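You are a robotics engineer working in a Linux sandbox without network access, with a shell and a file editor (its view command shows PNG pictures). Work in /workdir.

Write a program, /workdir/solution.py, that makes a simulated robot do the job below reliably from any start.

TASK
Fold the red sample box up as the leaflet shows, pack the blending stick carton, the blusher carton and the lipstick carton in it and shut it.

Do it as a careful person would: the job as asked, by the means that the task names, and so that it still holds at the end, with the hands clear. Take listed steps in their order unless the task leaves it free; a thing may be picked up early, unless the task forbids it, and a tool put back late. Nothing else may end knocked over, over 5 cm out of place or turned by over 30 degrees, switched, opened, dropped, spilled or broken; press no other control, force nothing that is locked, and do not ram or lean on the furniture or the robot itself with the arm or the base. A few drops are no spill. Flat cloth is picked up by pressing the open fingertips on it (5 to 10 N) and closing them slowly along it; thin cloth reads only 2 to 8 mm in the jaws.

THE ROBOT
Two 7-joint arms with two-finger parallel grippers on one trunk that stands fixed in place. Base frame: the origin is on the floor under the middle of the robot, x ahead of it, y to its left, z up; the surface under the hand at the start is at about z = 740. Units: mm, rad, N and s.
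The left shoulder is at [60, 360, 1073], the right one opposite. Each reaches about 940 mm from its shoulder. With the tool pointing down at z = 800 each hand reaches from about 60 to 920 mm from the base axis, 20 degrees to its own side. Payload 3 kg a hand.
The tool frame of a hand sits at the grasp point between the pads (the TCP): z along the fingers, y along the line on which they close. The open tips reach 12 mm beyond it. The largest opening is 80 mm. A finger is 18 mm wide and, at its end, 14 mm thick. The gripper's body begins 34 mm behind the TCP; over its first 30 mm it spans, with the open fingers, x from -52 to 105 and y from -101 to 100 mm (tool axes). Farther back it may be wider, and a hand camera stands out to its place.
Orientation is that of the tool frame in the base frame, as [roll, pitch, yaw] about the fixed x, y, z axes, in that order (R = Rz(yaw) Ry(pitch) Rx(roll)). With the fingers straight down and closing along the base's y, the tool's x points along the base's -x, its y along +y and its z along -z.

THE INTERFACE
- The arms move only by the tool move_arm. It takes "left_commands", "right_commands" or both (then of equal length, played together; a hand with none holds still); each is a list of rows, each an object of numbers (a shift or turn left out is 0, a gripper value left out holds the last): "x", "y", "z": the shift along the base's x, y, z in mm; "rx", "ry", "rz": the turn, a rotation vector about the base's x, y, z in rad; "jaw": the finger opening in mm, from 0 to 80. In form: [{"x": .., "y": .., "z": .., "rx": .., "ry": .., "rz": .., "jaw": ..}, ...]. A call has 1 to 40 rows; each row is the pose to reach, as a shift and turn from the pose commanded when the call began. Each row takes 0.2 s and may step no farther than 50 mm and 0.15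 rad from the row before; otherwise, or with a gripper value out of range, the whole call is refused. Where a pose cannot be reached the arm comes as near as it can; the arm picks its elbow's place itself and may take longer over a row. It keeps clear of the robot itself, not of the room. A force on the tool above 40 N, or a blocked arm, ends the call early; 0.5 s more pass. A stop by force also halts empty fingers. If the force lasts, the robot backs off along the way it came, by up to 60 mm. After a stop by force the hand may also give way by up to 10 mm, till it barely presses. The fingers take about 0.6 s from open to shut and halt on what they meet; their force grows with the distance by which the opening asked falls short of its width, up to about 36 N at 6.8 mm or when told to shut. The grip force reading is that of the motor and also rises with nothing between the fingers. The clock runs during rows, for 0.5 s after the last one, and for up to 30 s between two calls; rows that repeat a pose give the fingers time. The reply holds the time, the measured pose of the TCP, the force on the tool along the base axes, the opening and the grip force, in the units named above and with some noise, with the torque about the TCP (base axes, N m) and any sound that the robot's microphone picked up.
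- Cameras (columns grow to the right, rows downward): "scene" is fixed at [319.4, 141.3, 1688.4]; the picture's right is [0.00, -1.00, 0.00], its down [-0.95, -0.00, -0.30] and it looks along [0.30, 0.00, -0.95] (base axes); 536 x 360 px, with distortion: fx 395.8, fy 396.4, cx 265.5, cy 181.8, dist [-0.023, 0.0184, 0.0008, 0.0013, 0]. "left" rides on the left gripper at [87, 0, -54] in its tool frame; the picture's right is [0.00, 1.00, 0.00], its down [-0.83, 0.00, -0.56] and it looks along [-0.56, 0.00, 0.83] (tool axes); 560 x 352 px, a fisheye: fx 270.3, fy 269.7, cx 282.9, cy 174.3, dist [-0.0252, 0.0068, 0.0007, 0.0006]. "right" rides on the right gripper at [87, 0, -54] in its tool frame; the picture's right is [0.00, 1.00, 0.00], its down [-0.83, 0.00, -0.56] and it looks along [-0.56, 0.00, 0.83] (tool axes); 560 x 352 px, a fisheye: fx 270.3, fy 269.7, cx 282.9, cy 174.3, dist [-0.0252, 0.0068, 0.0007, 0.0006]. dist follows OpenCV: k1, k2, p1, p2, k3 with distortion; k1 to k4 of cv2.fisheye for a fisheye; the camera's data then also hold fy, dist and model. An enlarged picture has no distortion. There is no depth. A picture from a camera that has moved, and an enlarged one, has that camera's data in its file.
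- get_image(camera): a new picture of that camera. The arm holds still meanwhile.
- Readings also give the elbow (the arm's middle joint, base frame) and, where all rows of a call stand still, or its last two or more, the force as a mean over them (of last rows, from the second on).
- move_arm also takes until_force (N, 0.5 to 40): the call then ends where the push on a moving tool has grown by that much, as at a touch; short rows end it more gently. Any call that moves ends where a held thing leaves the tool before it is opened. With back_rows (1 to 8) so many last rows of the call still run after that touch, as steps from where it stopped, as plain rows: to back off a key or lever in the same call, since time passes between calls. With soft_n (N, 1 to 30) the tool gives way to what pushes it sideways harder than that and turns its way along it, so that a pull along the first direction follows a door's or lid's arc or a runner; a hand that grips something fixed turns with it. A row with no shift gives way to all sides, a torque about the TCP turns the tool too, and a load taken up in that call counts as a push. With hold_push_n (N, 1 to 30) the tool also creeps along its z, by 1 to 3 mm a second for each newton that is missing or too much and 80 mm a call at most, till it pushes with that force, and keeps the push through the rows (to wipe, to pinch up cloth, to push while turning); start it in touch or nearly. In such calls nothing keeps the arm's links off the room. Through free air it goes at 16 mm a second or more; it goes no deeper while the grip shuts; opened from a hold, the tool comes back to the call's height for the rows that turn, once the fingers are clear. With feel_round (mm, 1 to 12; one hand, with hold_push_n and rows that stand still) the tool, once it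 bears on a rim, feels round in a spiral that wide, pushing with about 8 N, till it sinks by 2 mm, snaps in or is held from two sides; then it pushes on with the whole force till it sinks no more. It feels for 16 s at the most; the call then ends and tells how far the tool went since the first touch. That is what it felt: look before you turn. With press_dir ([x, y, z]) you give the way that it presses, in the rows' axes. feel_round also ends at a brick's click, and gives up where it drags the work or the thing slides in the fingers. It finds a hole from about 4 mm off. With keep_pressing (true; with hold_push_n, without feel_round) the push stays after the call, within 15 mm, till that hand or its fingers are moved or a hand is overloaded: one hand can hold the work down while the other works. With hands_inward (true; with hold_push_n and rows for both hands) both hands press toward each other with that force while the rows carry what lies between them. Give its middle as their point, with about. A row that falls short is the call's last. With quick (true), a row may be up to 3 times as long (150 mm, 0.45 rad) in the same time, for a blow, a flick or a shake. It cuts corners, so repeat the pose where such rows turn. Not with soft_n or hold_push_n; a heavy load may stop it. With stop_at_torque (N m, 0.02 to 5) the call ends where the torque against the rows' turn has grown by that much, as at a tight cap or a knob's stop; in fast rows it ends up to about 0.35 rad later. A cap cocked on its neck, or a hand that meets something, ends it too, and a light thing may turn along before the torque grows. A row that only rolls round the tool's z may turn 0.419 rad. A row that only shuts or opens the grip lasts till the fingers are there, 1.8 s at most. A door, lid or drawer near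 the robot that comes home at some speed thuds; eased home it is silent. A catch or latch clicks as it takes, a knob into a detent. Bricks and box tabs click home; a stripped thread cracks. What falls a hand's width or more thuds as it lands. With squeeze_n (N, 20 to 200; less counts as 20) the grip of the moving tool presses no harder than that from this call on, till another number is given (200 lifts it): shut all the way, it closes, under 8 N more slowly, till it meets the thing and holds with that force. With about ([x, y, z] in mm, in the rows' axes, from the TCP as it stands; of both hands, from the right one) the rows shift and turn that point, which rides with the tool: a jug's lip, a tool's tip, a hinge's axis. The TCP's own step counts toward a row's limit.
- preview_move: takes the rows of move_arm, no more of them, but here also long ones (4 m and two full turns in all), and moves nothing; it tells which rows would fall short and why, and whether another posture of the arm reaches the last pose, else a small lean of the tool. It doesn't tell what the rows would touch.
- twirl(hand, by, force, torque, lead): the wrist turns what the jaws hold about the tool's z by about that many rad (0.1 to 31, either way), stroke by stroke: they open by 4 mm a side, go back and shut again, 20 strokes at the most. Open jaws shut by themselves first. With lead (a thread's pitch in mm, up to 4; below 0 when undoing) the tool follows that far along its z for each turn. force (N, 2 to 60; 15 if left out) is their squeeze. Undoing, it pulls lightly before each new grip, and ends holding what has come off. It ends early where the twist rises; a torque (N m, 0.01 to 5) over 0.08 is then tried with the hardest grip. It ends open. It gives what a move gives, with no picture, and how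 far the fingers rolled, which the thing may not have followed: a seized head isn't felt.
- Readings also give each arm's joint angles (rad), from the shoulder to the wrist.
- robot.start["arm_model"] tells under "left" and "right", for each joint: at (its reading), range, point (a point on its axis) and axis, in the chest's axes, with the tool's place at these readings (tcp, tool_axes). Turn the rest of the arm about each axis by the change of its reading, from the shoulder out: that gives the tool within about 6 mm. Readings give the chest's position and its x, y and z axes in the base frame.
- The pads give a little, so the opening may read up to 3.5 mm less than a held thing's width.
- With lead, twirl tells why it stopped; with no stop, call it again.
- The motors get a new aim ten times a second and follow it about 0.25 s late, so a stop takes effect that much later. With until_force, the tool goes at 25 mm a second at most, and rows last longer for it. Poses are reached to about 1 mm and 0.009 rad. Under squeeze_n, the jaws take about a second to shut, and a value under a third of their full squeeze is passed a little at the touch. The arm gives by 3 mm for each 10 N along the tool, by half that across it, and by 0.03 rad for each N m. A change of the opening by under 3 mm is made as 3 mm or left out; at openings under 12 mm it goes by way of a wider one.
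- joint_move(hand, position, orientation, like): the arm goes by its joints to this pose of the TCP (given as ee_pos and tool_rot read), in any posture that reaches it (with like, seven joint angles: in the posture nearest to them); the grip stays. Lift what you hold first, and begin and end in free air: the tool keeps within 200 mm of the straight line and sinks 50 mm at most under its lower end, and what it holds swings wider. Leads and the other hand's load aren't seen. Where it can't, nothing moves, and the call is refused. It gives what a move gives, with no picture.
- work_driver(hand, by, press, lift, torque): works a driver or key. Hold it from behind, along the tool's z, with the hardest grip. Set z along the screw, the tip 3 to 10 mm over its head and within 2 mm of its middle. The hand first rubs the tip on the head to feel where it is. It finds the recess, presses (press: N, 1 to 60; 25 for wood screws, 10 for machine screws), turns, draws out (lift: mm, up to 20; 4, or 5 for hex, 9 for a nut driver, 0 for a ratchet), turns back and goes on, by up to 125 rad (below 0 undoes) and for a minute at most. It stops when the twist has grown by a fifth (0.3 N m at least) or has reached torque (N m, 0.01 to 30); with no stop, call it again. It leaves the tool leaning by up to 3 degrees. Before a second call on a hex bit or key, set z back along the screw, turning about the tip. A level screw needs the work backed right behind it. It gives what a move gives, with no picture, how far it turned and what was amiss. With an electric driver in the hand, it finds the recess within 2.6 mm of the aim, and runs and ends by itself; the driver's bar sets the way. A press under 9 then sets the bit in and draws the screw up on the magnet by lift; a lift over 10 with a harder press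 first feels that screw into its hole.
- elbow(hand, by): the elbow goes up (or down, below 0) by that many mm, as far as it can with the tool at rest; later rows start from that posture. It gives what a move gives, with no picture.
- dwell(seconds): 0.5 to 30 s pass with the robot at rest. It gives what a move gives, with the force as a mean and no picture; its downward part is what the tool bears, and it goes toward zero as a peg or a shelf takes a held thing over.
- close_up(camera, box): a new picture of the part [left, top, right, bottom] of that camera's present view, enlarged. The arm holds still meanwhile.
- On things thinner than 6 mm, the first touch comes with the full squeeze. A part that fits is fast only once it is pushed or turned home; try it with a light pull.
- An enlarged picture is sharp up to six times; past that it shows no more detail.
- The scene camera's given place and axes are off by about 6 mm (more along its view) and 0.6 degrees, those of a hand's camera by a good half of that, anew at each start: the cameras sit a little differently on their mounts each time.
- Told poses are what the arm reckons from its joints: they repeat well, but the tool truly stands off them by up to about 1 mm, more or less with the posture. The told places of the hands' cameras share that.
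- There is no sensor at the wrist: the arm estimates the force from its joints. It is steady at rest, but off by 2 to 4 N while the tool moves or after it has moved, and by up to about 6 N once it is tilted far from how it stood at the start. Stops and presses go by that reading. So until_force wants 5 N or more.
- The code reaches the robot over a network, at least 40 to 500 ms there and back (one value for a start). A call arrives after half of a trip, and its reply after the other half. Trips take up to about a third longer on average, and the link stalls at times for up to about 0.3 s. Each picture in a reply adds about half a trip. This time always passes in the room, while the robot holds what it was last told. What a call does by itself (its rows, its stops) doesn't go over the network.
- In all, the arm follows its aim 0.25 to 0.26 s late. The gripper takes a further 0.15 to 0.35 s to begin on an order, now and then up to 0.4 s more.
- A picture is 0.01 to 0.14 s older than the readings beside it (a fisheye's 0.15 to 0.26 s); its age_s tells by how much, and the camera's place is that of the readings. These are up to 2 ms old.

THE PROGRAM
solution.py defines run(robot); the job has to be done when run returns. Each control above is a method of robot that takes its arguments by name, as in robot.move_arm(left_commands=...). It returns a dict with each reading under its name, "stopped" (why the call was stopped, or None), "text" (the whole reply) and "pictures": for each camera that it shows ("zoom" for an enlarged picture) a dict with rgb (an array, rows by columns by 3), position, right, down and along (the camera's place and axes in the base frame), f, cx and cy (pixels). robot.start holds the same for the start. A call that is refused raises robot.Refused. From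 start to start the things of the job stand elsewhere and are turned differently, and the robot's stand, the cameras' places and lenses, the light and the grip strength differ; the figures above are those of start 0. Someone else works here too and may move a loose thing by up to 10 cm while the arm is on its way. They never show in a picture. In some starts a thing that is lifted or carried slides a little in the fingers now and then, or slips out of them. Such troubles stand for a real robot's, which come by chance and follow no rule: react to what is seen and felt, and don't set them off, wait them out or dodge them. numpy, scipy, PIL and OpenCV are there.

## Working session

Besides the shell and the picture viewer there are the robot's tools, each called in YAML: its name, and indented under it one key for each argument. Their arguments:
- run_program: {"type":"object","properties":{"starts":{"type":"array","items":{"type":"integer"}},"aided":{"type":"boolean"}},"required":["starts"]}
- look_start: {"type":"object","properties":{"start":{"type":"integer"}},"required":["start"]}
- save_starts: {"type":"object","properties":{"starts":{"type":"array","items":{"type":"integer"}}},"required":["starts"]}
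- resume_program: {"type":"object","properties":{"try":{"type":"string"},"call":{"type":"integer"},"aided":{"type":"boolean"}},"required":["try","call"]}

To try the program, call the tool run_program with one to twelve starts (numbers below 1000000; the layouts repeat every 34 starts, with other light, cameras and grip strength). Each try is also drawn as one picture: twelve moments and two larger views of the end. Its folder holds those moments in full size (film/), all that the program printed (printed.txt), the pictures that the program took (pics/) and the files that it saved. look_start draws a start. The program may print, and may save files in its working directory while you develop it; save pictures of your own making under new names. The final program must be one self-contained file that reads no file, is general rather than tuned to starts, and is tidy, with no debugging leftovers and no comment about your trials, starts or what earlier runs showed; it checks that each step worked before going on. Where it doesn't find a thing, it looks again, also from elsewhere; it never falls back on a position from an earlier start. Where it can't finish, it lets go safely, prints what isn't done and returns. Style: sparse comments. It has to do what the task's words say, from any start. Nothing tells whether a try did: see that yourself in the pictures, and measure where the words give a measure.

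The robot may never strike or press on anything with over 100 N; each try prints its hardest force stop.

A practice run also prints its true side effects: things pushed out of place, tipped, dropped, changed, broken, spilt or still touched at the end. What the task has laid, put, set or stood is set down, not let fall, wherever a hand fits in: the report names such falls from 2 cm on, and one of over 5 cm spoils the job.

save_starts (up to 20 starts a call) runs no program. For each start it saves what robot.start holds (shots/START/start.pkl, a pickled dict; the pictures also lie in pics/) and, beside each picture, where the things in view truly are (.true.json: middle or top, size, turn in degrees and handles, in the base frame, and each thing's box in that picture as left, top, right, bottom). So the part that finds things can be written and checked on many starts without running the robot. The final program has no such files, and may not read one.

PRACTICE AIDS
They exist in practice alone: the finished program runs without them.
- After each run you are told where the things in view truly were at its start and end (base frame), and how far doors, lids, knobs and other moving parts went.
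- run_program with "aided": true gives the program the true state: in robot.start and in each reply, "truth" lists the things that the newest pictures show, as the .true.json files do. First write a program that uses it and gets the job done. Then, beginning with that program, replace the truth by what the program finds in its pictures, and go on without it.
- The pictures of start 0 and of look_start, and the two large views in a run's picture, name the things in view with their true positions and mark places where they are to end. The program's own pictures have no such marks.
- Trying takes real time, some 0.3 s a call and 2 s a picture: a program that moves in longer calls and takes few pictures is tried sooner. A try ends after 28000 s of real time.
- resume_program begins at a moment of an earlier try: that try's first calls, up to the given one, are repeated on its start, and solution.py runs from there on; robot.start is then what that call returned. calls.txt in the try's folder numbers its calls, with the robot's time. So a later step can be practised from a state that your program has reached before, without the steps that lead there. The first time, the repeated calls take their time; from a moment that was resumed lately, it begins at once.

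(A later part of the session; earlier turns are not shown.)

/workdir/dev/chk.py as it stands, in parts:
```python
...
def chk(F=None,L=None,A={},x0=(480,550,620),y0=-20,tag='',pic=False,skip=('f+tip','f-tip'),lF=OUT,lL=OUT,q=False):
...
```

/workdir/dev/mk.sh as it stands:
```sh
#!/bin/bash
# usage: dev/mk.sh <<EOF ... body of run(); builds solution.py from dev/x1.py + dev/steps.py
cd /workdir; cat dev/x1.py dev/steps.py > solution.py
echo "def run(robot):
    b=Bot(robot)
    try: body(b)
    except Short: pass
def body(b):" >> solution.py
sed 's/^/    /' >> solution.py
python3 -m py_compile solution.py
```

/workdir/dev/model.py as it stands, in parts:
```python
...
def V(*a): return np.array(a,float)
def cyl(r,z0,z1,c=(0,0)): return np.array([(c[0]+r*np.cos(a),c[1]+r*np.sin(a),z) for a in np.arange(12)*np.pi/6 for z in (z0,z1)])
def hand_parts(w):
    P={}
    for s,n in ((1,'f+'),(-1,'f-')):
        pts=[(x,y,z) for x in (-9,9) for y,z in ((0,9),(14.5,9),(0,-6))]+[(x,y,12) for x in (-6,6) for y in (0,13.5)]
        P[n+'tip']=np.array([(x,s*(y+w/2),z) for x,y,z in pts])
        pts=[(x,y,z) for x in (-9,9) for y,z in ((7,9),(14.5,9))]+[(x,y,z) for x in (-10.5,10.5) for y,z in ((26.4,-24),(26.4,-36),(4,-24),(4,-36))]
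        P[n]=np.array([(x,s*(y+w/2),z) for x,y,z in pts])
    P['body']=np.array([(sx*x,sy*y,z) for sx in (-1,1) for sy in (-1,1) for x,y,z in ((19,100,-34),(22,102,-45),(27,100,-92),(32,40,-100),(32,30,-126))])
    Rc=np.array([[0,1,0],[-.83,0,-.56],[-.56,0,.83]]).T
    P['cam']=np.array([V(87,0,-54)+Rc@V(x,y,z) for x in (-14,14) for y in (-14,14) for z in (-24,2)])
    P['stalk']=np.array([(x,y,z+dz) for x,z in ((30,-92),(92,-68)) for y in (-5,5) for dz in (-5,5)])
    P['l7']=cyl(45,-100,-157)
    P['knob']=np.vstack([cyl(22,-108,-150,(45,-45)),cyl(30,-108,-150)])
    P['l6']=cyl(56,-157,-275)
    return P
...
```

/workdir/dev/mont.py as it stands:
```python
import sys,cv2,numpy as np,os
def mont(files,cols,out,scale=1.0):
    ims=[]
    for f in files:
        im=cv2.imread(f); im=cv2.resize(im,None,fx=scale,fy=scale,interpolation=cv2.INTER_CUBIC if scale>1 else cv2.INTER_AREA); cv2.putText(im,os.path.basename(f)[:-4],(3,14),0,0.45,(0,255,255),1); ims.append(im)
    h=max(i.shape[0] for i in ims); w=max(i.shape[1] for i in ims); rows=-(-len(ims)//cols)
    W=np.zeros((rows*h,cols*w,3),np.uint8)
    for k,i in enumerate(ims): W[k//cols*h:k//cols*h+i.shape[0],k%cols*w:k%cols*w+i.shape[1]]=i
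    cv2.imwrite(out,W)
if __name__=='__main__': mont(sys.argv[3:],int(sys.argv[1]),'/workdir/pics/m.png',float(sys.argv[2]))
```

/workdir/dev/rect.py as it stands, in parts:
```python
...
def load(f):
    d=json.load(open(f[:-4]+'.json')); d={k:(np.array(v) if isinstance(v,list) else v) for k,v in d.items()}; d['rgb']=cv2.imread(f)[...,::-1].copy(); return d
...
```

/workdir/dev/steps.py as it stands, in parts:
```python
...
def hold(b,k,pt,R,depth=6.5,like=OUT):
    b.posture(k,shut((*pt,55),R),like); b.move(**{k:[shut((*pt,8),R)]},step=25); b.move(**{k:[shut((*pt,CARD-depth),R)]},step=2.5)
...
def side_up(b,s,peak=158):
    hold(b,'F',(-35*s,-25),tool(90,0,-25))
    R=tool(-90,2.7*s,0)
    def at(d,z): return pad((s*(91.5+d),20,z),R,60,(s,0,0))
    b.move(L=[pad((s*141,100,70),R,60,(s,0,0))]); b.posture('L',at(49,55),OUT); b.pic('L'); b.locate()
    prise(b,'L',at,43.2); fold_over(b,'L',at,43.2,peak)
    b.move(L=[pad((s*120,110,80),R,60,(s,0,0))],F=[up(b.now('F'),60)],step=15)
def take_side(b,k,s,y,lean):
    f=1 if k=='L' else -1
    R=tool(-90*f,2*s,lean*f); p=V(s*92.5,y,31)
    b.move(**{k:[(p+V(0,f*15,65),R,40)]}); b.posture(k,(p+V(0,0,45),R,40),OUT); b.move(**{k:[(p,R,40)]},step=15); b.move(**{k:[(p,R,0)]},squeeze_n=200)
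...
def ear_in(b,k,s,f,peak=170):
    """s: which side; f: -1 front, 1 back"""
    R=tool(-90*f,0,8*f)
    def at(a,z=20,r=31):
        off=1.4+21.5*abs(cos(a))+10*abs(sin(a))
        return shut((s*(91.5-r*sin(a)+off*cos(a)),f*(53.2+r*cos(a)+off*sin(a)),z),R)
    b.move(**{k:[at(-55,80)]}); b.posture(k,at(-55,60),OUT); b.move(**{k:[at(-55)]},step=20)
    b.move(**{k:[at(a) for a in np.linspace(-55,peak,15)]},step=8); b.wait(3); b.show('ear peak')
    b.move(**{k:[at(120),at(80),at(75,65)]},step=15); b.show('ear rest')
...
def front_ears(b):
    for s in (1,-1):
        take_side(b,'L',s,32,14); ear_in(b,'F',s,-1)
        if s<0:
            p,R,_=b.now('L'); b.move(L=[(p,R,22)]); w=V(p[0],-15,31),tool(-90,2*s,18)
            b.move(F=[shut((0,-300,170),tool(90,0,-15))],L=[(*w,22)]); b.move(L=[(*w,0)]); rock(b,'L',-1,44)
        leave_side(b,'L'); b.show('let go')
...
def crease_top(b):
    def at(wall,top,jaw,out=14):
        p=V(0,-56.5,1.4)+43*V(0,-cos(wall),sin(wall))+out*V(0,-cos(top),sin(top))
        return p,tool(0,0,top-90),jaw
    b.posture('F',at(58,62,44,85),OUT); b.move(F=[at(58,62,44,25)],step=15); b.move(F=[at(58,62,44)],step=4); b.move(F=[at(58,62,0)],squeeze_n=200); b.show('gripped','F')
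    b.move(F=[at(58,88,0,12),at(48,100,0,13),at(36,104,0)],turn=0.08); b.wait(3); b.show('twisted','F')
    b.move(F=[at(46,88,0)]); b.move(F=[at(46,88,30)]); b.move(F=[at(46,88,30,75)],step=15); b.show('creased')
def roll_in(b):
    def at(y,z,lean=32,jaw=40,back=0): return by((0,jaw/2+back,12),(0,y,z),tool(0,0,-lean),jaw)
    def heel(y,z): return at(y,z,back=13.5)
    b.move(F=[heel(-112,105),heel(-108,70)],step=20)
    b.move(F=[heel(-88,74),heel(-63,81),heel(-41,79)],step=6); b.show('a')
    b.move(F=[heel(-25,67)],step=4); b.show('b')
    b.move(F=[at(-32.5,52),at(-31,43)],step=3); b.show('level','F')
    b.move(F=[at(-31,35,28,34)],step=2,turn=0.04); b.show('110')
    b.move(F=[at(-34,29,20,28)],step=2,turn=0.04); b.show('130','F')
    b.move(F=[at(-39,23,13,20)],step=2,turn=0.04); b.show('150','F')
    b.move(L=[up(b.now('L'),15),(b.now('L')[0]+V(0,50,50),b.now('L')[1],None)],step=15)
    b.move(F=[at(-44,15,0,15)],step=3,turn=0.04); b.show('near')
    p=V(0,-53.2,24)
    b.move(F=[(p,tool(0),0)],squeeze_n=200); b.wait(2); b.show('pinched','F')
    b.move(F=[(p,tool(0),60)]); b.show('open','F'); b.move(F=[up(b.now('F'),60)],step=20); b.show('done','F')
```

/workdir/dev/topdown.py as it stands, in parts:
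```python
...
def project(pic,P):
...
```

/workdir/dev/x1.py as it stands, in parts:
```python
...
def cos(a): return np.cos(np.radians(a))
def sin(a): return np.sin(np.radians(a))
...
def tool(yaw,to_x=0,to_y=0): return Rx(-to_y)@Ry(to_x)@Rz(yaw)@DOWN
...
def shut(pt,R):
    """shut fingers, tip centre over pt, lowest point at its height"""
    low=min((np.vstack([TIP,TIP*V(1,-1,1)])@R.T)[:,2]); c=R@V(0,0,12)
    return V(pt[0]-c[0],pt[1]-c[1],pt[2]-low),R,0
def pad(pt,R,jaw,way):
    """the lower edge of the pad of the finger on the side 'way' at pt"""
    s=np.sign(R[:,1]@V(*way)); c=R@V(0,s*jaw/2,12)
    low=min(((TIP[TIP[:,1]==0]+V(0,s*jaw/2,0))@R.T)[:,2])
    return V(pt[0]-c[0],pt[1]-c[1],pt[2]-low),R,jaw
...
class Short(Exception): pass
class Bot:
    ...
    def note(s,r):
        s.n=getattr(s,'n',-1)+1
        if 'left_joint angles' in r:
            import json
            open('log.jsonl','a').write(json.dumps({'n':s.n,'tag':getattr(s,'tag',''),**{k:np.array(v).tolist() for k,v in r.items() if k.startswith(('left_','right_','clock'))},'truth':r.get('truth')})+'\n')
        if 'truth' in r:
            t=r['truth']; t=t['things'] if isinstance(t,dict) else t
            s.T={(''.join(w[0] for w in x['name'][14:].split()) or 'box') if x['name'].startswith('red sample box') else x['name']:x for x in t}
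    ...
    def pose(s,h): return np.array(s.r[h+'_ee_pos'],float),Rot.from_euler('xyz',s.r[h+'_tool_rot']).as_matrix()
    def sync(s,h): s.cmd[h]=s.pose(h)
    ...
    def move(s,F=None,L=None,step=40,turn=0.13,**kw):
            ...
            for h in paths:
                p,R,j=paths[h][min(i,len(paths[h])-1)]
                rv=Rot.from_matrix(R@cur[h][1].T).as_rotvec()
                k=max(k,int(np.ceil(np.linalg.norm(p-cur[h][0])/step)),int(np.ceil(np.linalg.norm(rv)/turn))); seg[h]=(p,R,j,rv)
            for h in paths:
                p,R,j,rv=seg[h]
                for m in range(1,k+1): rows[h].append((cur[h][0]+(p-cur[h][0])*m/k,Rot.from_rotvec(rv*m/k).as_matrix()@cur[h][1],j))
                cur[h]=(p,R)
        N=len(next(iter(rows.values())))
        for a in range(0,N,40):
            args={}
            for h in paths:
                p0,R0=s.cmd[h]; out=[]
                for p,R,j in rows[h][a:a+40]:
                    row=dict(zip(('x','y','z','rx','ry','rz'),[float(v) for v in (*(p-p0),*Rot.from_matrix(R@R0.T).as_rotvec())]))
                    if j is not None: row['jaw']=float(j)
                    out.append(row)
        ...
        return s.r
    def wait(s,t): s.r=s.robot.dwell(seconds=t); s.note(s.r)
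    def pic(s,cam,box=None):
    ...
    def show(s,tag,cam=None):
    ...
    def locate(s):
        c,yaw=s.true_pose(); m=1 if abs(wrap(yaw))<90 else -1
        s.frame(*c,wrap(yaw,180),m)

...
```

resume_program:
  try: "024_start30"
  call: 20
  aided: true

```text
start 30: the program ran to its end; ended at 216 s after 81 calls; force stops 1, the hardest at 40 N; side effects: sample box is still touched; sample box roll is still touched; sample box inner is still touched; picture: runs/035_start30/film.png
truly, at the start (base frame, mm): red sample box middle [597.0, -58.0, 741.0], turned -93.0 degrees; blending stick carton middle [604.0, 255.0, 750.0], turned -19.0 degrees; red sample box inside top [599.0, -58.0, 743.0], turned -93.0 degrees; blusher carton middle [673.0, -306.0, 749.0], turned -168.0 degrees; lipstick carton middle [579.0, -345.0, 751.0], turned 42.0 degrees; red sample box left front ear middle [523.0, 59.0, 741.0], turned to -0.0 degrees (shut 90.0, open 0.0); red sample box left side middle [603.0, 55.0, 741.0], turned to 0.0 degrees (shut 90.0, open 0.0); gold applicator head middle [607.0, 344.0, 762.0], turned -78.0 degrees; red sample box right front ear middle [511.0, -167.0, 741.0], turned to -0.0 degrees (shut 90.0, open 0.0); red sample box left back ear middle [680.0, 51.0, 741.0], turned to 0.0 degrees (shut 90.0, open 0.0); red sample box right side middle [592.0, -171.0, 741.0], turned to 0.0 degrees (shut 90.0, open 0.0); gold applicator head middle [688.0, 347.0, 762.0], turned -96.0 degrees; gold applicator head middle [605.0, 408.0, 762.0], turned -91.0 degrees; red sample box front wall middle [519.0, -54.0, 741.0], turned to -0.0 degrees (shut 90.0, open 0.0); red sample box wall top middle [494.0, -53.0, 741.0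], turned to -0.0 degrees (shut 90.0, open 0.0); red sample box left lid wing middle [756.0, 36.0, 741.0], turned to 0.0 degrees (shut 90.0, open 0.0)
truly, at the end (base frame, mm): red sample box middle [534.0, -30.0, 741.0], turned 1.0 degrees; blending stick carton middle [604.0, 255.0, 750.0], turned -19.0 degrees; red sample box inside top [534.0, -29.0, 743.0], turned 1.0 degrees; blusher carton middle [673.0, -306.0, 749.0], turned -168.0 degrees; lipstick carton middle [579.0, -345.0, 751.0], turned 42.0 degrees; red sample box wall top middle [535.0, -116.0, 776.0], turned to 46.5 degrees (shut 90.0, open 0.0); red sample box inner wall middle [535.0, -113.0, 800.0], turned to 7.4 degrees (shut 90.0, open 0.0); red sample box back wall middle [533.0, 48.0, 741.0], turned to 0.0 degrees (shut 90.0, open 0.0); red sample box front wall middle [535.0, -102.0, 757.0], turned to 46.2 degrees (shut 90.0, open 0.0); red sample box right front ear middle [600.0, -83.0, 765.0], turned to 90.4 degrees (shut 90.0, open 0.0); red sample box left front ear middle [469.0, -84.0, 764.0], turned to 90.1 degrees (shut 90.0, open 0.0); red sample box lid middle [532.0, 121.0, 742.0], turned to -0.0 degrees (shut 90.0, open 0.0); red sample box right back ear middle [631.0, 48.0, 763.0], turned to -12.8 degrees (shut 90.0, open 0.0); red sample box left back ear middle [432.0, 45.0, 763.0], turned to -19.5 degrees (shut 90.0, open 0.0); red sample box left side middle [441.0, -31.0, 763.0], turned to 87.7 degrees (shut 90.0, open 0.0); red sample box right side middle [626.0, -29.0, 763.0], turned to 86.6 degrees (shut 90.0, open 0.0)
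truly, parts that move: red sample box left front ear turns from 90 (shut) to 0 (open) degrees: -0 at the start, -43.4 to 158.3 on the way, 90.1 at the end; red sample box left side turns from 90 (shut) to 0 (open) degrees: 0 at the start, 0 to 150.3 on the way, 87.7 at the end; red sample box right front ear turns from 90 (shut) to 0 (open) degrees: -0 at the start, -29 to 158.5 on the way, 90.4 at the end; red sample box left back ear turns from 90 (shut) to 0 (open) degrees: 0 at the start, -43.4 to 0.2 on the way, -19.5 at the end; red sample box right side turns from 90 (shut) to 0 (open) degrees: 0 at the start, 0 to 146.9 on the way, 86.6 at the end; red sample box front wall turns from 90 (shut) to 0 (open) degrees: -0 at the start, -0 to 91 on the way, 46.2 at the end; red sample box wall top turns from 90 (shut) to 0 (open) degrees: -0 at the start, -0 to 46.5 on the way, 46.5 at the end; red sample box left lid wing turns from 90 (shut) to 0 (open) degrees: 0 at the start, 0 to 0.2 on the way, 0.2 at the end
[prised] F:e[0,1,7]F[-2,0,19]  box[-1,1,1] 0 t0
[set] F:e[0,1,7]F[-2,0,19] L:e[0,0,0]F[0,0,2]  box[-1,1,1] 0 t0
[60] F:e[0,1,7]F[-3,1,19] L:e[3,2,2]F[7,2,2] rs=53 box[-1,2,1] 1 t0
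[peak] F:e[1,0,7]F[-1,1,19] L:e[1,0,5]F[2,2,12] rbe=-29 rfe=-29 rs=147 box[0,1,1] 0 t0
[rest] F:e[1,0,7]F[-1,1,20] rbe=-13 rfe=-13 rs=87 box[0,1,1] 0 t0
[prised] F:e[2,0,7]F[3,0,16] L:e[-2,0,-2]F[-8,3,-2] ls=23 rbe=-13 rfe=-13 rs=87 box[2,0,1] 0 t0
[set] F:e[2,0,7]F[2,0,16] ls=5 rbe=-13 rfe=-13 rs=87 box[2,0,1] 0 t0
[60] F:e[3,0,7]F[3,0,16] L:e[-1,0,0]F[-5,2,0] ls=58 rbe=-13 rfe=-13 rs=87 box[3,0,1] 0 t0
[peak] F:e[3,0,7]F[3,0,16] L:e[0,-1,3]F[-3,2,8] lbe=-43 lfe=-43 ls=150 rbe=-13 rfe=-13 rs=87 box[3,0,1] 0 t0
[rest] F:e[3,0,7]F[3,0,16] L:e[0,0,0]F[0,0,-1] lbe=-20 lfe=-20 ls=88 rbe=-13 rfe=-13 rs=87 box[3,0,1] 0 t0
[ear peak] F:e[0,0,-1]F[2,1,1] L:e[0,0,0]F[1,1,0] lfe=-20 ls=88 rbe=-13 rfe=158 rs=88 box[0,1,2] 0 t0
[ear rest] F:e[0,0,0]F[0,1,0] L:e[0,0,0]F[2,1,-1] lfe=-20 ls=88 rbe=-13 rfe=91 rs=88 box[0,1,2] 0 t0
[let go] F:e[0,0,0]F[1,0,0] lfe=-20 ls=88 rbe=-13 rfe=91 rs=87 box[0,1,2] 0 t0
[ear peak] F:e[0,0,0]F[3,2,0] lbe=-20 lfe=158 ls=88 rfe=90 rs=87 box[0,2,1] 1 t0
[ear rest] F:e[0,0,0]F[1,2,0] L:e[0,0,0]F[-1,0,1] lbe=-20 lfe=90 ls=88 rfe=90 rs=87 box[1,2,2] 1 t0
[rocked] F:e[0,0,0]F[2,1,1] L:e[0,-1,2]F[0,0,2] fw=36 lbe=-20 lfe=90 ls=87 rfe=90 rs=87 wt=3 box[0,-15,41] 1 t40
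[let go] F:e[0,0,0]F[2,1,0] L:e[0,0,0]F[1,0,0] fw=17 lbe=-20 lfe=90 ls=88 rfe=90 rs=87 box[0,0,1] 1 t0
[25] F:e[0,0,0]F[2,-2,-2] L:e[1,-1,7]F[1,3,15] fw=24 iw=2 lbe=-20 lfe=90 ls=88 rbe=-13 rfe=90 rs=87 wt=2 box[1,0,1] 1 t0
[up] F:e[0,-2,1]F[1,-6,2] L:e[1,0,7]F[0,4,15] fw=91 iw=2 lbe=-20 lfe=98 ls=88 rbe=-13 rfe=98 rs=87 wt=7 box[1,1,1] 1 t0
[rest] F:e[1,0,0]F[2,1,-2] L:e[1,0,7]F[1,4,15] fw=50 iw=2 lbe=-20 lfe=90 ls=88 rbe=-13 rfe=91 rs=87 box[1,1,1] 1 t0
[gripped] F:e[1,0,1]F[4,0,3] L:e[1,-1,7]F[1,3,15] fw=58 iw=2 lbe=-20 lfe=90 ls=88 rbe=-13 rfe=91 rs=87 wt=2 box[1,1,1] 1 t0
STOP stopped in row 10 (right hand): the force on the tool passed its limit at 40 N (the readings are from after the stop) (hand on the other arm); the commanded pose is now the measured one
[stopped] F:e[0,0,0]F[0,2,4] L:e[1,0,7]F[2,3,4] fw=46 iw=7 lbe=-20 lfe=90 ls=88 rbe=-13 rfe=90 rs=87 wt=46 box[2,-1,1] 1 t0
```

```bash
cd /workdir; python3 dev/arms_log.py runs/035_start30 30 | tail -5; cat dev/arms_log.py; tail -9 runs/035_start30/calls.txt | tr '\n' ';'; python3 dev/mont.py 3 1 $(ls runs/035_start30/pics/*.png | tail -2) $(ls runs/035_start30/film/*.png | tail -1); tail -2 runs/035_start30/log.jsonl | cut -c1-900
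```

```text
28 114.2 [(23.1, 'l7', 'body'), (24.9, 'body', 'l7'), (29.2, 'body', 'body')]
39 134.6 [(18.5, 'l7', 'l7'), (23.0, 'l7', 'body'), (23.2, 'body', 'l7')]
51 157.5 [(18.7, 'l7', 'l7'), (23.3, 'body', 'l7'), (23.3, 'l7', 'body')]
52 161.1 [(18.9, 'l7', 'l7'), (23.4, 'body', 'l7'), (23.4, 'l7', 'body')]
80 215.5 [(24.7, 'body', 'l7'), (27.0, 'body', 'body')]
import sys,json,glob; sys.path.insert(0,'/workdir/dev')
from arm import *
def hulls(h,r):
    q=r[h+'_joint angles']; p=V(*r[h+'_ee_pos']); R=Rot.from_euler('xyz',r[h+'_tool_rot']).as_matrix(); w=r[h+'_gripper_width']
    H=hand(p,R,w); del H['l6']
    if h=='left': H['knob']=(hand_parts(w)['knob']*V(1,-1,1))@R.T+p
    H.update(links(h,q)); return H
if __name__=='__main__':
    d=sys.argv[1] if len(sys.argv)>1 else sorted(glob.glob('/workdir/runs/*'))[-1]
    lim=float(sys.argv[2]) if len(sys.argv)>2 else 20
    last=None
    for l in open(glob.glob(d+'/**/log.jsonl',recursive=True)[0]):
        r=json.loads(l)
        if r['left_ee_pos']+r['right_ee_pos']==last: continue
        last=r['left_ee_pos']+r['right_ee_pos']
        c=clear(hulls('right',r),hulls('left',r),lim)
        if c: print(r['n'],r['clock'],c[:3])
93 202.0 s dwell;94 205.3 s move_arm;95 207.8 s joint_move;96 209.3 s move_arm;97 210.5 s move_arm;98 212.6 s move_arm;99 212.7 s get_image;100 215.5 s move_arm;101 215.6 s get_image;{"n": 78, "tag": "", "clock": 212.6, "left_ee_pos": [532.3, 19.5, 757.8], "left_tool_rot": [3.14, 0.44, 1.585], "left_wrist_force": [0.9, 2.9, 15.4], "left_mean force": [0.63, 3.17, 15.33], "left_wrist_torque": [0.03, 0.23, -0.05], "left_gripper_width": 0.0, "left_grasp_force": 16.1, "left_joint angles": [-0.456, 1.08, 0.881, 2.086, -1.141, 0.344, -0.393], "left_elbow": [360.0, 436.1, 1175.9], "right_ee_pos": [534.2,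 -114.7, 790.8], "right_tool_rot": [2.65, 0.0, -3.124], "right_wrist_force": [4.4, 0.1, 3.0], "right_mean force": [1.95, 1.31, 0.47], "right_wrist_torque": [-0.16, 0.25, 0.23], "right_gripper_width": 2.9, "right_grasp_force": 20.5, "right_joint angles": [-0.515, 0.731, 0.822, 2.353, -0.136, 0.175, 0.258], "right_elbow": [310.0, -432.2, 1270.9], "truth": [{"name": "red sample box", "centre": [533.0, -28.0, 741.0], "size": [183.0, 113.0, 3.0], "yaw": 1.0, "tilt": 0, "foot_top_z
{"n": 80, "tag": "", "clock": 215.5, "left_ee_pos": [532.5, 20.2, 758.2], "left_tool_rot": [3.141, 0.448, 1.59], "left_wrist_force": [1.8, 3.1, 4.1], "left_wrist_torque": [0.11, 0.24, -0.21], "left_gripper_width": 0.0, "left_grasp_force": 16.8, "left_joint angles": [-0.463, 1.084, 0.883, 2.087, -1.14, 0.337, -0.396], "left_elbow": [360.0, 438.1, 1175.0], "right_ee_pos": [535.3, -114.9, 786.9], "right_tool_rot": [-2.969, 0.004, -3.129], "right_wrist_force": [0.4, 1.8, 3.8], "right_wrist_torque": [-0.09, 0.11, 0.12], "right_gripper_width": 2.9, "right_grasp_force": 21.3, "right_joint angles": [0.255, 0.517, 0.227, 2.175, -0.497, 0.592, 0.88], "right_elbow": [274.1, -285.0, 1308.0], "truth": [{"name": "red sample box", "centre": [534.0, -30.0, 741.0], "size": [183.0, 113.0, 3.0], "yaw": 1.0, "tilt": 0, "foot_top_z": [740.0, 743.0]}, {"name": "blending stick carton", "centre": [604.0, 255.0,
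```

View /workdir/pics/m.png

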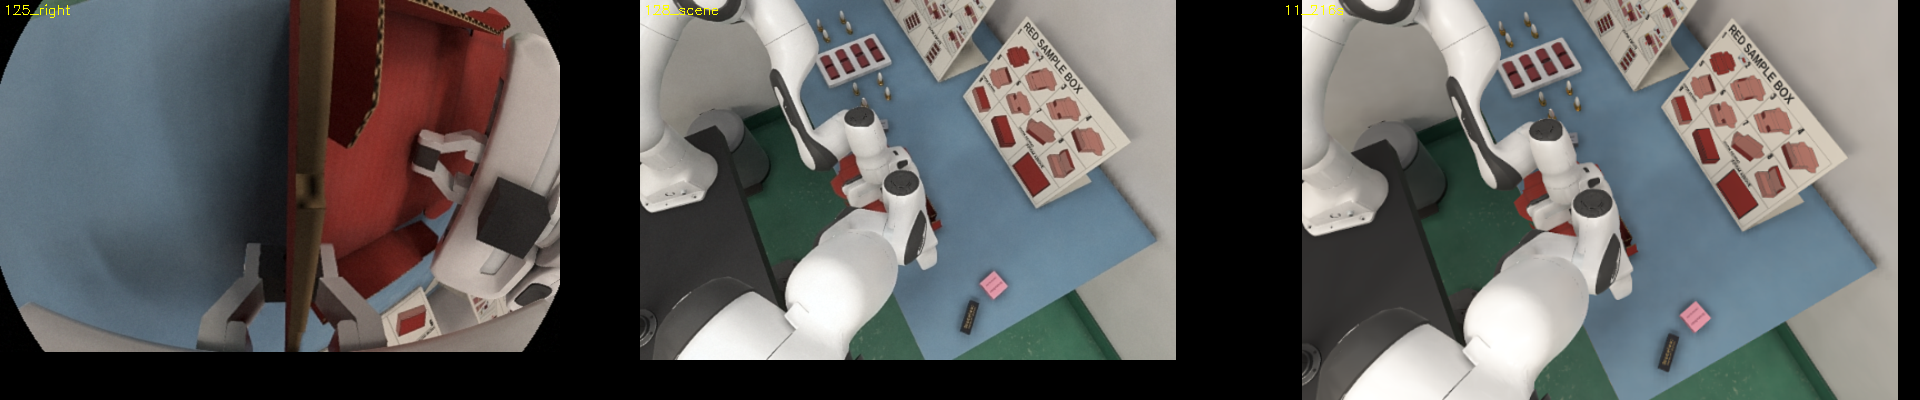

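```bash
cd /workdir; cat dev/topdown.py | head -30; cat > /tmp/p.py <<'EOF'
import sys,json; sys.path.insert(0,'/workdir/dev')
from model import *
from topdown import project
from rect import load
rows={json.loads(l)['n']:json.loads(l) for l in open('runs/035_start30/log.jsonl')}
r=rows[78]; p=V(*r['left_ee_pos']); R=Rot.from_euler('xyz',r['left_tool_rot']).as_matrix()
pic=load('runs/035_start30/pics/125_right.png')
im=cv2.resize(cv2.imread('runs/035_start30/pics/125_right.png'),None,fx=4,fy=4,interpolation=cv2.INTER_CUBIC)
def wire(lo,hi,col):
    P=np.array([(x,y,z) for x in (lo[0],hi[0]) for y in (lo[1],hi[1]) for z in (lo[2],hi[2])],float)
    for i in range(8):
        for j in range(i):
            if bin(i^j).count('1')==1:
                L=np.linspace(P[i],P[j],10)@R.T+p; u=np.array(project(pic,L)); u=u if u.shape[1]==2 else u.T
                cv2.polylines(im,[((u[:,:2]+.5)*4).astype(np.int32)],False,col,1)
wire((-52,-15,-80),(-24,15,-50),(0,255,0)); wire((-22,-100,-92),(22,100,-34),(255,200,0))
cv2.imwrite('pics/m.png',im[:,1500:])
EOF
python3 /tmp/p.py
```

```text
import pickle,numpy as np,cv2
def project(pic,P):
    d=P-pic['position']; x=d@pic['right']; y=d@pic['down']; z=d@pic['along']
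    m=pic.get('model'); fy=pic.get('fy',pic['f'])
    if m=='fisheye':
        r=np.hypot(x,y); th=np.arctan2(r,z); k=pic['dist']; t=th*(1+k[0]*th**2+k[1]*th**4+k[2]*th**6+k[3]*th**8); s=t/np.maximum(r,1e-9); u,v=x*s,y*s
    else:
        u,v=x/z,y/z
        if m=='radial':
            k=pic['dist']; r2=u*u+v*v; g=1+k[0]*r2+k[1]*r2*r2+k[4]*r2**3
            u,v=u*g+2*k[2]*u*v+k[3]*(r2+2*u*u),v*g+k[2]*(r2+2*v*v)+2*k[3]*u*v
    return np.stack([pic['f']*u+pic['cx'],fy*v+pic['cy']],-1)
if __name__=='__main__':
    tiles=[]
    for s in range(34):
        st=pickle.load(open(f'/workdir/shots/{s}/start.pkl','rb'))
        pic=st['pictures']['scene']
        X,Y=np.meshgrid(np.arange(1150,150,-4.),np.arange(600,-600,-4.),indexing='ij')
        uv=project(pic,np.stack([X,Y,X*0+740],-1)).astype(np.float32)
        im=cv2.remap(pic['rgb'],uv[...,0],uv[...,1],cv2.INTER_LINEAR)
        cv2.putText(im,str(s),(3,15),0,0.6,(255,255,0),2)
        cv2.drawMarker(im,(150,int((1150-600)/4)),(0,255,255),0,8)
        tiles.append(im)
        print(s,pic['position'],pic['f'],st['left_ee_pos'],st['right_ee_pos'],st['chest position'])
    tiles+= [tiles[0]*0]*2
    W=np.vstack([np.hstack(tiles[i*6:i*6+6]) for i in range(6)])
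    cv2.imwrite('/workdir/pics/top.png',W[...,::-1])
```

View /workdir/pics/m.png

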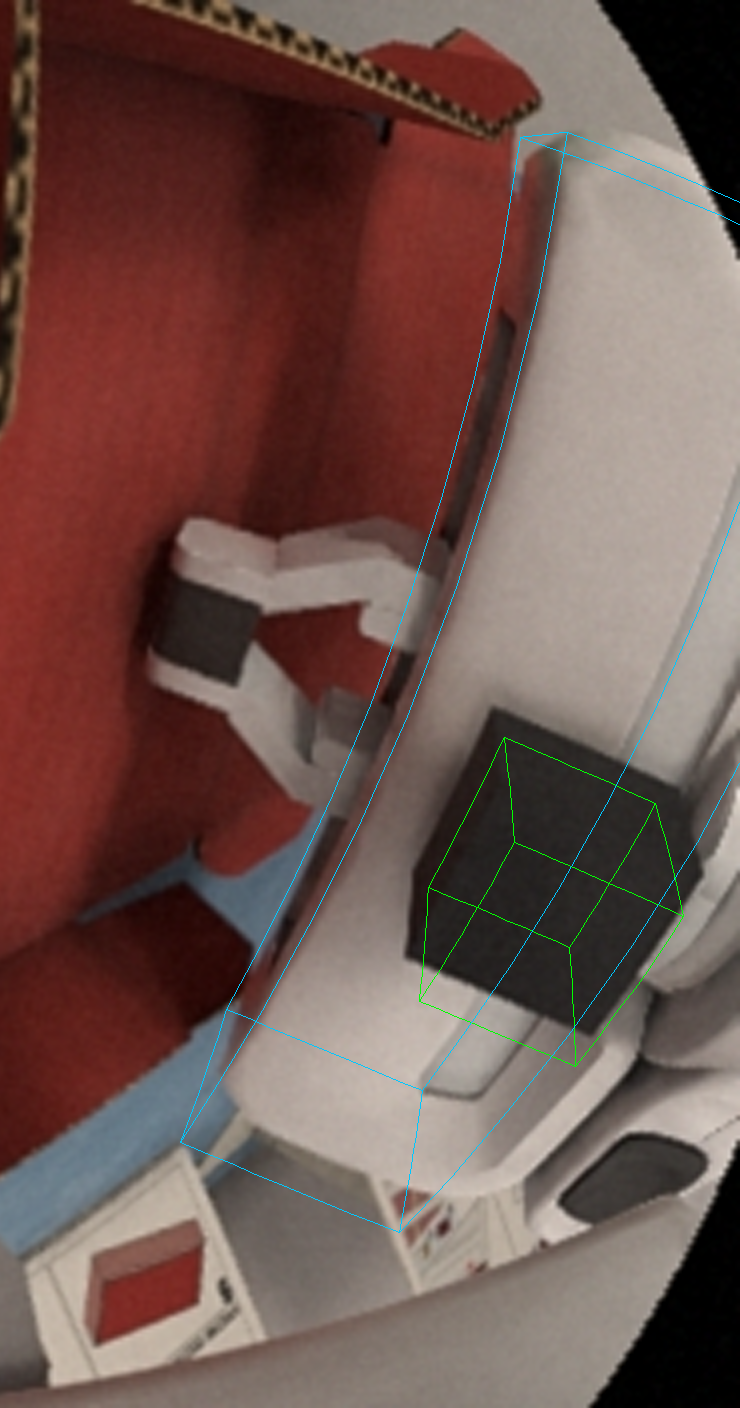

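```bash
cd /workdir; python3 - <<'EOF'
s=open('dev/model.py').read()
s=s.replace("    P['l7']=cyl(45","    P['block']=np.array([(x,y,z) for x in (-53,-24) for y in (-17,17) for z in (-84,-46)])\n    P['l7']=cyl(45")
open('dev/model.py','w').write(s)
EOF
python3 dev/arms_log.py runs/035_start30 14; python3 dev/arms_log.py runs/034_start30 14 | tail -8
cat > /tmp/c.py <<'EOF'
import sys; sys.path.insert(0,'/workdir/dev')
from chk import *
def by(local,pt,R,jaw=0): return V(*pt)-R@V(*local),R,jaw
L=shut((0,44,3),tool(-90,0,25))
def at(wall,top,jaw,out=14):
    p=V(0,-56.5,1.4)+43*V(0,-cos(wall),sin(wall))+out*V(0,-cos(top),sin(top))
    return p,tool(0,0,top-90),jaw
for a in ((58,85),(40,90),(26,92)): chk(F=at(*a,3),L=L,x0=(530,),tag=str(a))
def at(y,z,lean=32,jaw=40,back=0,x=0): return by((0,jaw/2+back,12),(x,y,z),tool(0,0,-lean),jaw)
for a in ((-25,67,32,40,13.5),(-31,43),(-31,35,28,34),(-34,29,20,28),(-39,23,13,20)):
    for x in (0,42): chk(F=at(*a,x=x),L=L,x0=(530,),tag=str(a)+str(x))
EOF
python3 /tmp/c.py | cut -c1-90
```

```text
12 60.0 [(7.5, 'block', 'body'), (7.8, 'body', 'block')]
13 64.3 [(0.0, 'block', 'body'), (0.0, 'body', 'block'), (13.4, 'block', 'f-')]
14 72.9 [(0.0, 'block', 'body'), (0.0, 'body', 'block')]
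26 101.2 [(6.4, 'block', 'body'), (7.0, 'body', 'block')]
27 105.6 [(0.3, 'block', 'body'), (0.8, 'body', 'block')]
28 114.2 [(0.0, 'block', 'body'), (0.0, 'body', 'block')]
37 127.6 [(9.0, 'block', 'block')]
38 128.6 [(1.7, 'block', 'block')]
39 134.6 [(0.0, 'block', 'block'), (3.9, 'body', 'block'), (4.1, 'block', 'body')]
49 150.6 [(9.1, 'block', 'block')]
50 151.6 [(1.7, 'block', 'block')]
51 157.5 [(0.0, 'block', 'block'), (4.2, 'body', 'block'), (4.4, 'block', 'body')]
52 161.1 [(0.0, 'block', 'block'), (4.3, 'body', 'block'), (4.5, 'block', 'body')]
80 215.5 [(0.0, 'body', 'block')]
49 152.0 [(9.1, 'block', 'block')]
50 153.0 [(1.9, 'block', 'block')]
51 158.9 [(2.4, 'block', 'block'), (11.5, 'body', 'block'), (11.7, 'block', 'body')]
52 162.5 [(2.7, 'block', 'block'), (11.8, 'body', 'block'), (12.0, 'block', 'body')]
76 212.8 [(1.2, 'body', 'block')]
77 216.4 [(1.1, 'body', 'block')]
88 231.2 [(3.8, 'body', 'block')]
90 232.7 [(0.0, 'body', 'block')]
(58, 85) |530: Fm0.8 Lm0.7 [(9.8,body,block)] |F low77body[] |L low16cam[]
(40, 90) |530: Fm0.8 Lm0.7 [(9.1,body,block)] |F low77body[] |L low16cam[]
(26, 92) |530: Fm0.8 Lm0.7 [(11.7,body,block)] |F low65body[] |L low16cam[]
(-25, 67, 32, 40, 13.5)0 |530: Fm0.7 Lm0.7 [(39.5,body,block)] |F low35body[] |L low16cam[
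(-25, 67, 32, 40, 13.5)42 |530: Fm0.8 Lm0.7 [(40.0,body,block)] |F low35body[] |L low16cam
(-31, 43)0 |530: Fm0.7 Lm0.7 [(25.8,body,block)] |F low18body[] |L low16cam[]
(-31, 43)42 |530: Fm0.8 Lm0.7 [(26.5,body,block)] |F low18body[] |L low16cam[]
(-31, 35, 28, 34)0 |530: Fm0.7 Lm0.7 [(14.2,body,block)] |F low21body[] |L low16cam[]
(-31, 35, 28, 34)42 |530: Fm0.8 Lm0.7 [(15.4,body,block)] |F low21body[] |L low16cam[]
(-34, 29, 20, 28)0 |530: Fm0.8 Lm0.7 [(0.0,body,block)] |F low33body[] |L low16cam[]
(-34, 29, 20, 28)42 |530: Fm0.9 Lm0.7 [(5.1,body,block)] |F low33body[] |L low16cam[]
(-39, 23, 13, 20)0 |530: Fm0.8 Lm0.7 [(0.0,body,block)] |F low43body[] |L low16cam[]
(-39, 23, 13, 20)42 |530: Fm0.9 Lm0.7 [(1.7,body,block)] |F low43body[] |L low16cam[]
```

```bash
cd /workdir; python3 - <<'EOF'
s=open('dev/steps.py').read()
s=s.replace("hold(b,'F',(-35*s,-25),tool(90,0,-25))","hold(b,'F',(-35*s,-34),tool(90,0,-25))").replace("pad((s*(91.5+d),20,z),R,60,(s,0,0))","pad((s*(91.5+d),32,z),R,60,(s,0,0))")
s=s.replace("take_side(b,'L',s,32,14)","take_side(b,'L',s,41,20)").replace("R=tool(-90*f,0,8*f)","R=tool(-90*f,0,13*f)")
s=s.replace("[at(58,88,0,12),at(48,100,0,13),at(36,104,0)],turn=0.08","[at(54,83,0,12),at(42,87,0,13),at(22,90,0)],turn=0.08,step=5")
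s=s.replace("b.move(F=[at(46,88,0)]); b.move(F=[at(46,88,30)]); b.move(F=[at(46,88,30,75)],step=15)","b.move(F=[at(42,84,0)],step=10); b.move(F=[at(42,84,30)]); b.move(F=[at(42,80,30,75)],step=15)")
s=s.replace("at(-34,29,20,28)","at(-34,29,28,28)").replace("at(-39,23,13,20)","at(-39,24,28,22)").replace("b.move(F=[at(-44,15,0,15)],step=3,turn=0.04)","b.move(F=[at(-42,19,14,17),at(-45,13,0,14)],step=3,turn=0.05)")
open('dev/steps.py','w').write(s)
EOF
sed -n 88,95p runs/035_start30/calls.txt | tr '\n' ';'
dev/mk.sh <<'EOF'
b.pic('L'); b.locate(); b.cmd['left']=(b.cmd['left'][0]-V(0,0,7),b.cmd['left'][1])
crease_top(b); roll_in(b)
b.move(F=[shut((0,-200,150),tool(0,0,-15))],L=[shut((0,200,150),tool(-90))]); b.show('end','scene')
EOF
```

```text
88 189.0 s joint_move;89 189.1 s get_image;90 190.3 s move_arm;91 192.9 s move_arm;92 197.4 s move_arm;93 202.0 s dwell;94 205.3 s move_arm;95 207.8 s joint_move;
```

resume_program:
  try: "035_start30"
  call: 94
  aided: true

```text
start 30: the program ran to its end; ended at 236 s after 22 calls; force stops 0; side effects: sample box is still touched; sample box front is still touched; sample box inner is still touched; picture: runs/036_start30/film.png
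truly, at the start (base frame, mm): red sample box middle [597.0, -58.0, 741.0], turned -93.0 degrees; blending stick carton middle [604.0, 255.0, 750.0], turned -19.0 degrees; red sample box inside top [599.0, -58.0, 743.0], turned -93.0 degrees; blusher carton middle [673.0, -306.0, 749.0], turned -168.0 degrees; lipstick carton middle [579.0, -345.0, 751.0], turned 42.0 degrees; red sample box left front ear middle [523.0, 59.0, 741.0], turned to -0.0 degrees (shut 90.0, open 0.0); red sample box left side middle [603.0, 55.0, 741.0], turned to 0.0 degrees (shut 90.0, open 0.0); gold applicator head middle [607.0, 344.0, 762.0], turned -78.0 degrees; red sample box right front ear middle [511.0, -167.0, 741.0], turned to -0.0 degrees (shut 90.0, open 0.0); red sample box left back ear middle [680.0, 51.0, 741.0], turned to 0.0 degrees (shut 90.0, open 0.0); red sample box right side middle [592.0, -171.0, 741.0], turned to 0.0 degrees (shut 90.0, open 0.0); gold applicator head middle [688.0, 347.0, 762.0], turned -96.0 degrees; gold applicator head middle [605.0, 408.0, 762.0], turned -91.0 degrees; red sample box front wall middle [519.0, -54.0, 741.0], turned to -0.0 degrees (shut 90.0, open 0.0); red sample box wall top middle [494.0, -53.0, 741.0], turned to -0.0 degrees (shut 90.0, open 0.0); red sample box left lid wing middle [756.0, 36.0, 741.0], turned to 0.0 degrees (shut 90.0, open 0.0)
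truly, at the end (base frame, mm): red sample box middle [533.0, -29.0, 741.0], turned 1.0 degrees; blending stick carton middle [604.0, 255.0, 750.0], turned -19.0 degrees; red sample box inside top [533.0, -27.0, 743.0], turned 1.0 degrees; blusher carton middle [673.0, -306.0, 749.0], turned -168.0 degrees; lipstick carton middle [579.0, -345.0, 751.0], turned 42.0 degrees; red sample box wall top middle [534.0, -82.0, 784.0], turned to 98.5 degrees (shut 90.0, open 0.0); red sample box front wall middle [534.0, -85.0, 763.0], turned to 90.0 degrees (shut 90.0, open 0.0); red sample box inner wall middle [533.0, -69.0, 765.0], turned to 53.6 degrees (shut 90.0, open 0.0); red sample box back wall middle [532.0, 50.0, 742.0], turned to 0.0 degrees (shut 90.0, open 0.0); red sample box right front ear middle [598.0, -81.0, 763.0], turned to 89.6 degrees (shut 90.0, open 0.0); red sample box left front ear middle [469.0, -83.0, 763.0], turned to 89.6 degrees (shut 90.0, open 0.0); red sample box right back ear middle [629.0, 49.0, 763.0], turned to -12.8 degrees (shut 90.0, open 0.0); red sample box right side middle [624.0, -28.0, 763.0], turned to 90.4 degrees (shut 90.0, open 0.0); red sample box left back ear middle [433.0, 47.0, 763.0], turned to -19.5 degrees (shut 90.0, open 0.0); red sample box left side middle [442.0, -30.0, 763.0], turned to 90.3 degrees (shut 90.0, open 0.0); red sample box lid middle [531.0, 123.0, 742.0], turned to 0.1 degrees (shut 90.0, open 0.0)
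truly, parts that move: red sample box left front ear turns from 90 (shut) to 0 (open) degrees: -0 at the start, -43.4 to 158.3 on the way, 89.6 at the end; red sample box left side turns from 90 (shut) to 0 (open) degrees: 0 at the start, 0 to 150.3 on the way, 90.3 at the end; red sample box right front ear turns from 90 (shut) to 0 (open) degrees: -0 at the start, -29 to 158.5 on the way, 89.6 at the end; red sample box left back ear turns from 90 (shut) to 0 (open) degrees: 0 at the start, -43.4 to 0.2 on the way, -19.5 at the end; red sample box right side turns from 90 (shut) to 0 (open) degrees: 0 at the start, 0 to 146.9 on the way, 90.4 at the end; red sample box front wall turns from 90 (shut) to 0 (open) degrees: -0 at the start, -0 to 91 on the way, 90 at the end; red sample box wall top turns from 90 (shut) to 0 (open) degrees: -0 at the start, -0 to 98.6 on the way, 98.5 at the end; red sample box left lid wing turns from 90 (shut) to 0 (open) degrees: 0 at the start, 0 to 0.2 on the way, 0.2 at the end
[gripped] F:e[1,0,1]F[5,1,1] L:e[0,0,7]F[1,3,15] fw=59 lbe=-20 lfe=90 ls=88 rbe=-13 rfe=91 rs=87 wt=2 box[0,0,1] 1 t0
[twisted] F:e[1,-1,2]F[3,0,4] L:e[0,0,7]F[0,3,15] fw=25 iw=7 lbe=-20 lfe=90 ls=88 rbe=-13 rfe=91 rs=87 wt=59 box[0,0,1] 1 t0
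[creased] F:e[0,-1,0]F[3,1,-1] L:e[0,0,7]F[1,3,15] fw=43 lbe=-20 lfe=90 ls=88 rbe=-13 rfe=91 rs=87 wt=30 box[0,0,1] 1 t0
[a] F:e[-1,0,0]F[0,-1,-2] L:e[0,0,7]F[1,2,15] fw=85 iw=2 lbe=-20 lfe=90 ls=88 rbe=-13 rfe=91 rs=87 wt=36 box[0,0,1] 1 t0
[b] F:e[0,0,1]F[-1,0,3] L:e[0,0,7]F[2,2,16] fw=90 iw=6 lbe=-20 lfe=90 ls=88 rbe=-13 rfe=91 rs=87 wt=52 box[0,0,1] 1 t0
[level] F:e[0,0,2]F[2,1,4] L:e[0,0,7]F[2,2,16] fw=90 iw=9 lbe=-20 lfe=90 ls=89 rbe=-13 rfe=92 rs=89 wt=84 box[0,0,1] 1 t0
[110] F:e[1,0,3]F[0,0,6] L:e[0,0,7]F[2,2,15] fw=91 iw=11 lbe=-20 lfe=91 ls=90 rbe=-13 rfe=92 rs=90 wt=97 box[0,-1,1] 1 t0
[130] F:e[0,1,4]F[1,0,10] L:e[0,0,7]F[2,2,16] fw=91 iw=24 lbe=-20 lfe=90 ls=90 rbe=-13 rfe=91 rs=90 wt=99 box[0,-1,1] 1 t0
STOP stopped in row 3 (right hand): the held thing left the tool; the commanded pose is now the measured one
[stopped] F:e[0,0,0]F[1,3,1] L:e[0,0,7]F[1,1,1] fw=90 iw=54 lbe=-20 lfe=90 ls=90 rbe=-13 rfe=90 rs=90 wt=98 box[0,-1,1] 1 t0
```

```bash
cd /workdir
python3 - <<'EOF'
s=open('dev/x1.py').read()
a=s.index("        N=len(next(iter(rows.values())))"); c=s.index("    def wait(")
s=s[:a]+'''        import re
        for h in s.cmd:
            if h not in rows: rows[h]=[(*s.cmd[h],None)]*len(next(iter(rows.values())))
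        active=set(paths)
        while rows['left']:
            args={}
            for h in active:
                p0,R0=s.cmd[h]; out=[]
                for p,R,j in rows[h][:40]:
                    row=dict(zip(('x','y','z','rx','ry','rz'),[float(v) for v in (*(p-p0),*Rot.from_matrix(R@R0.T).as_rotvec())]))
                    if j is not None: row['jaw']=float(j)
                    out.append(row)
                args[h+'_commands']=out
            s.r=s.robot.move_arm(**args,**kw); s.note(s.r); why=s.r['stopped']
            for h in active: s.cmd[h]=rows[h][:40][-1][:2]
            extra=[l for l in s.r['text'].split('\\n') if not l.startswith(('left_','right_','clock','chest','left joints','right joints','stop'))]
            if extra: print('TEXT',extra)
            if why or 'hold_push_n' in kw:
                for h in (rows if why else paths): s.sync(h)
            if why:
                print('STOP',why[:90])
                if 'left the tool' in why:
                    i=max(int(re.search(r'row (\\d+)',why).group(1))-2,0); active=set(rows)
                    rows={h:rows[h][i:] for h in rows}; continue
                if 'until_force' not in kw: s.show('stopped'); s.pic('scene'); raise Short()
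                break
            rows={h:rows[h][40:] for h in rows}
            for h in paths:
                if np.linalg.norm(s.pose(h)[0]-s.cmd[h][0])>20: s.show('short'); s.pic('scene'); raise Short()
        return s.r
'''+s[c:]
open('dev/x1.py','w').write(s)
EOF
dev/mk.sh <<'EOF'
b.pic('L'); b.locate(); b.cmd['left']=(b.cmd['left'][0]-V(0,0,7),b.cmd['left'][1])
crease_top(b); roll_in(b)
b.move(F=[shut((0,-200,150),tool(0,0,-15))],L=[shut((0,200,150),tool(-90))]); b.show('end','scene')
EOF
```

```text
(no output)
```

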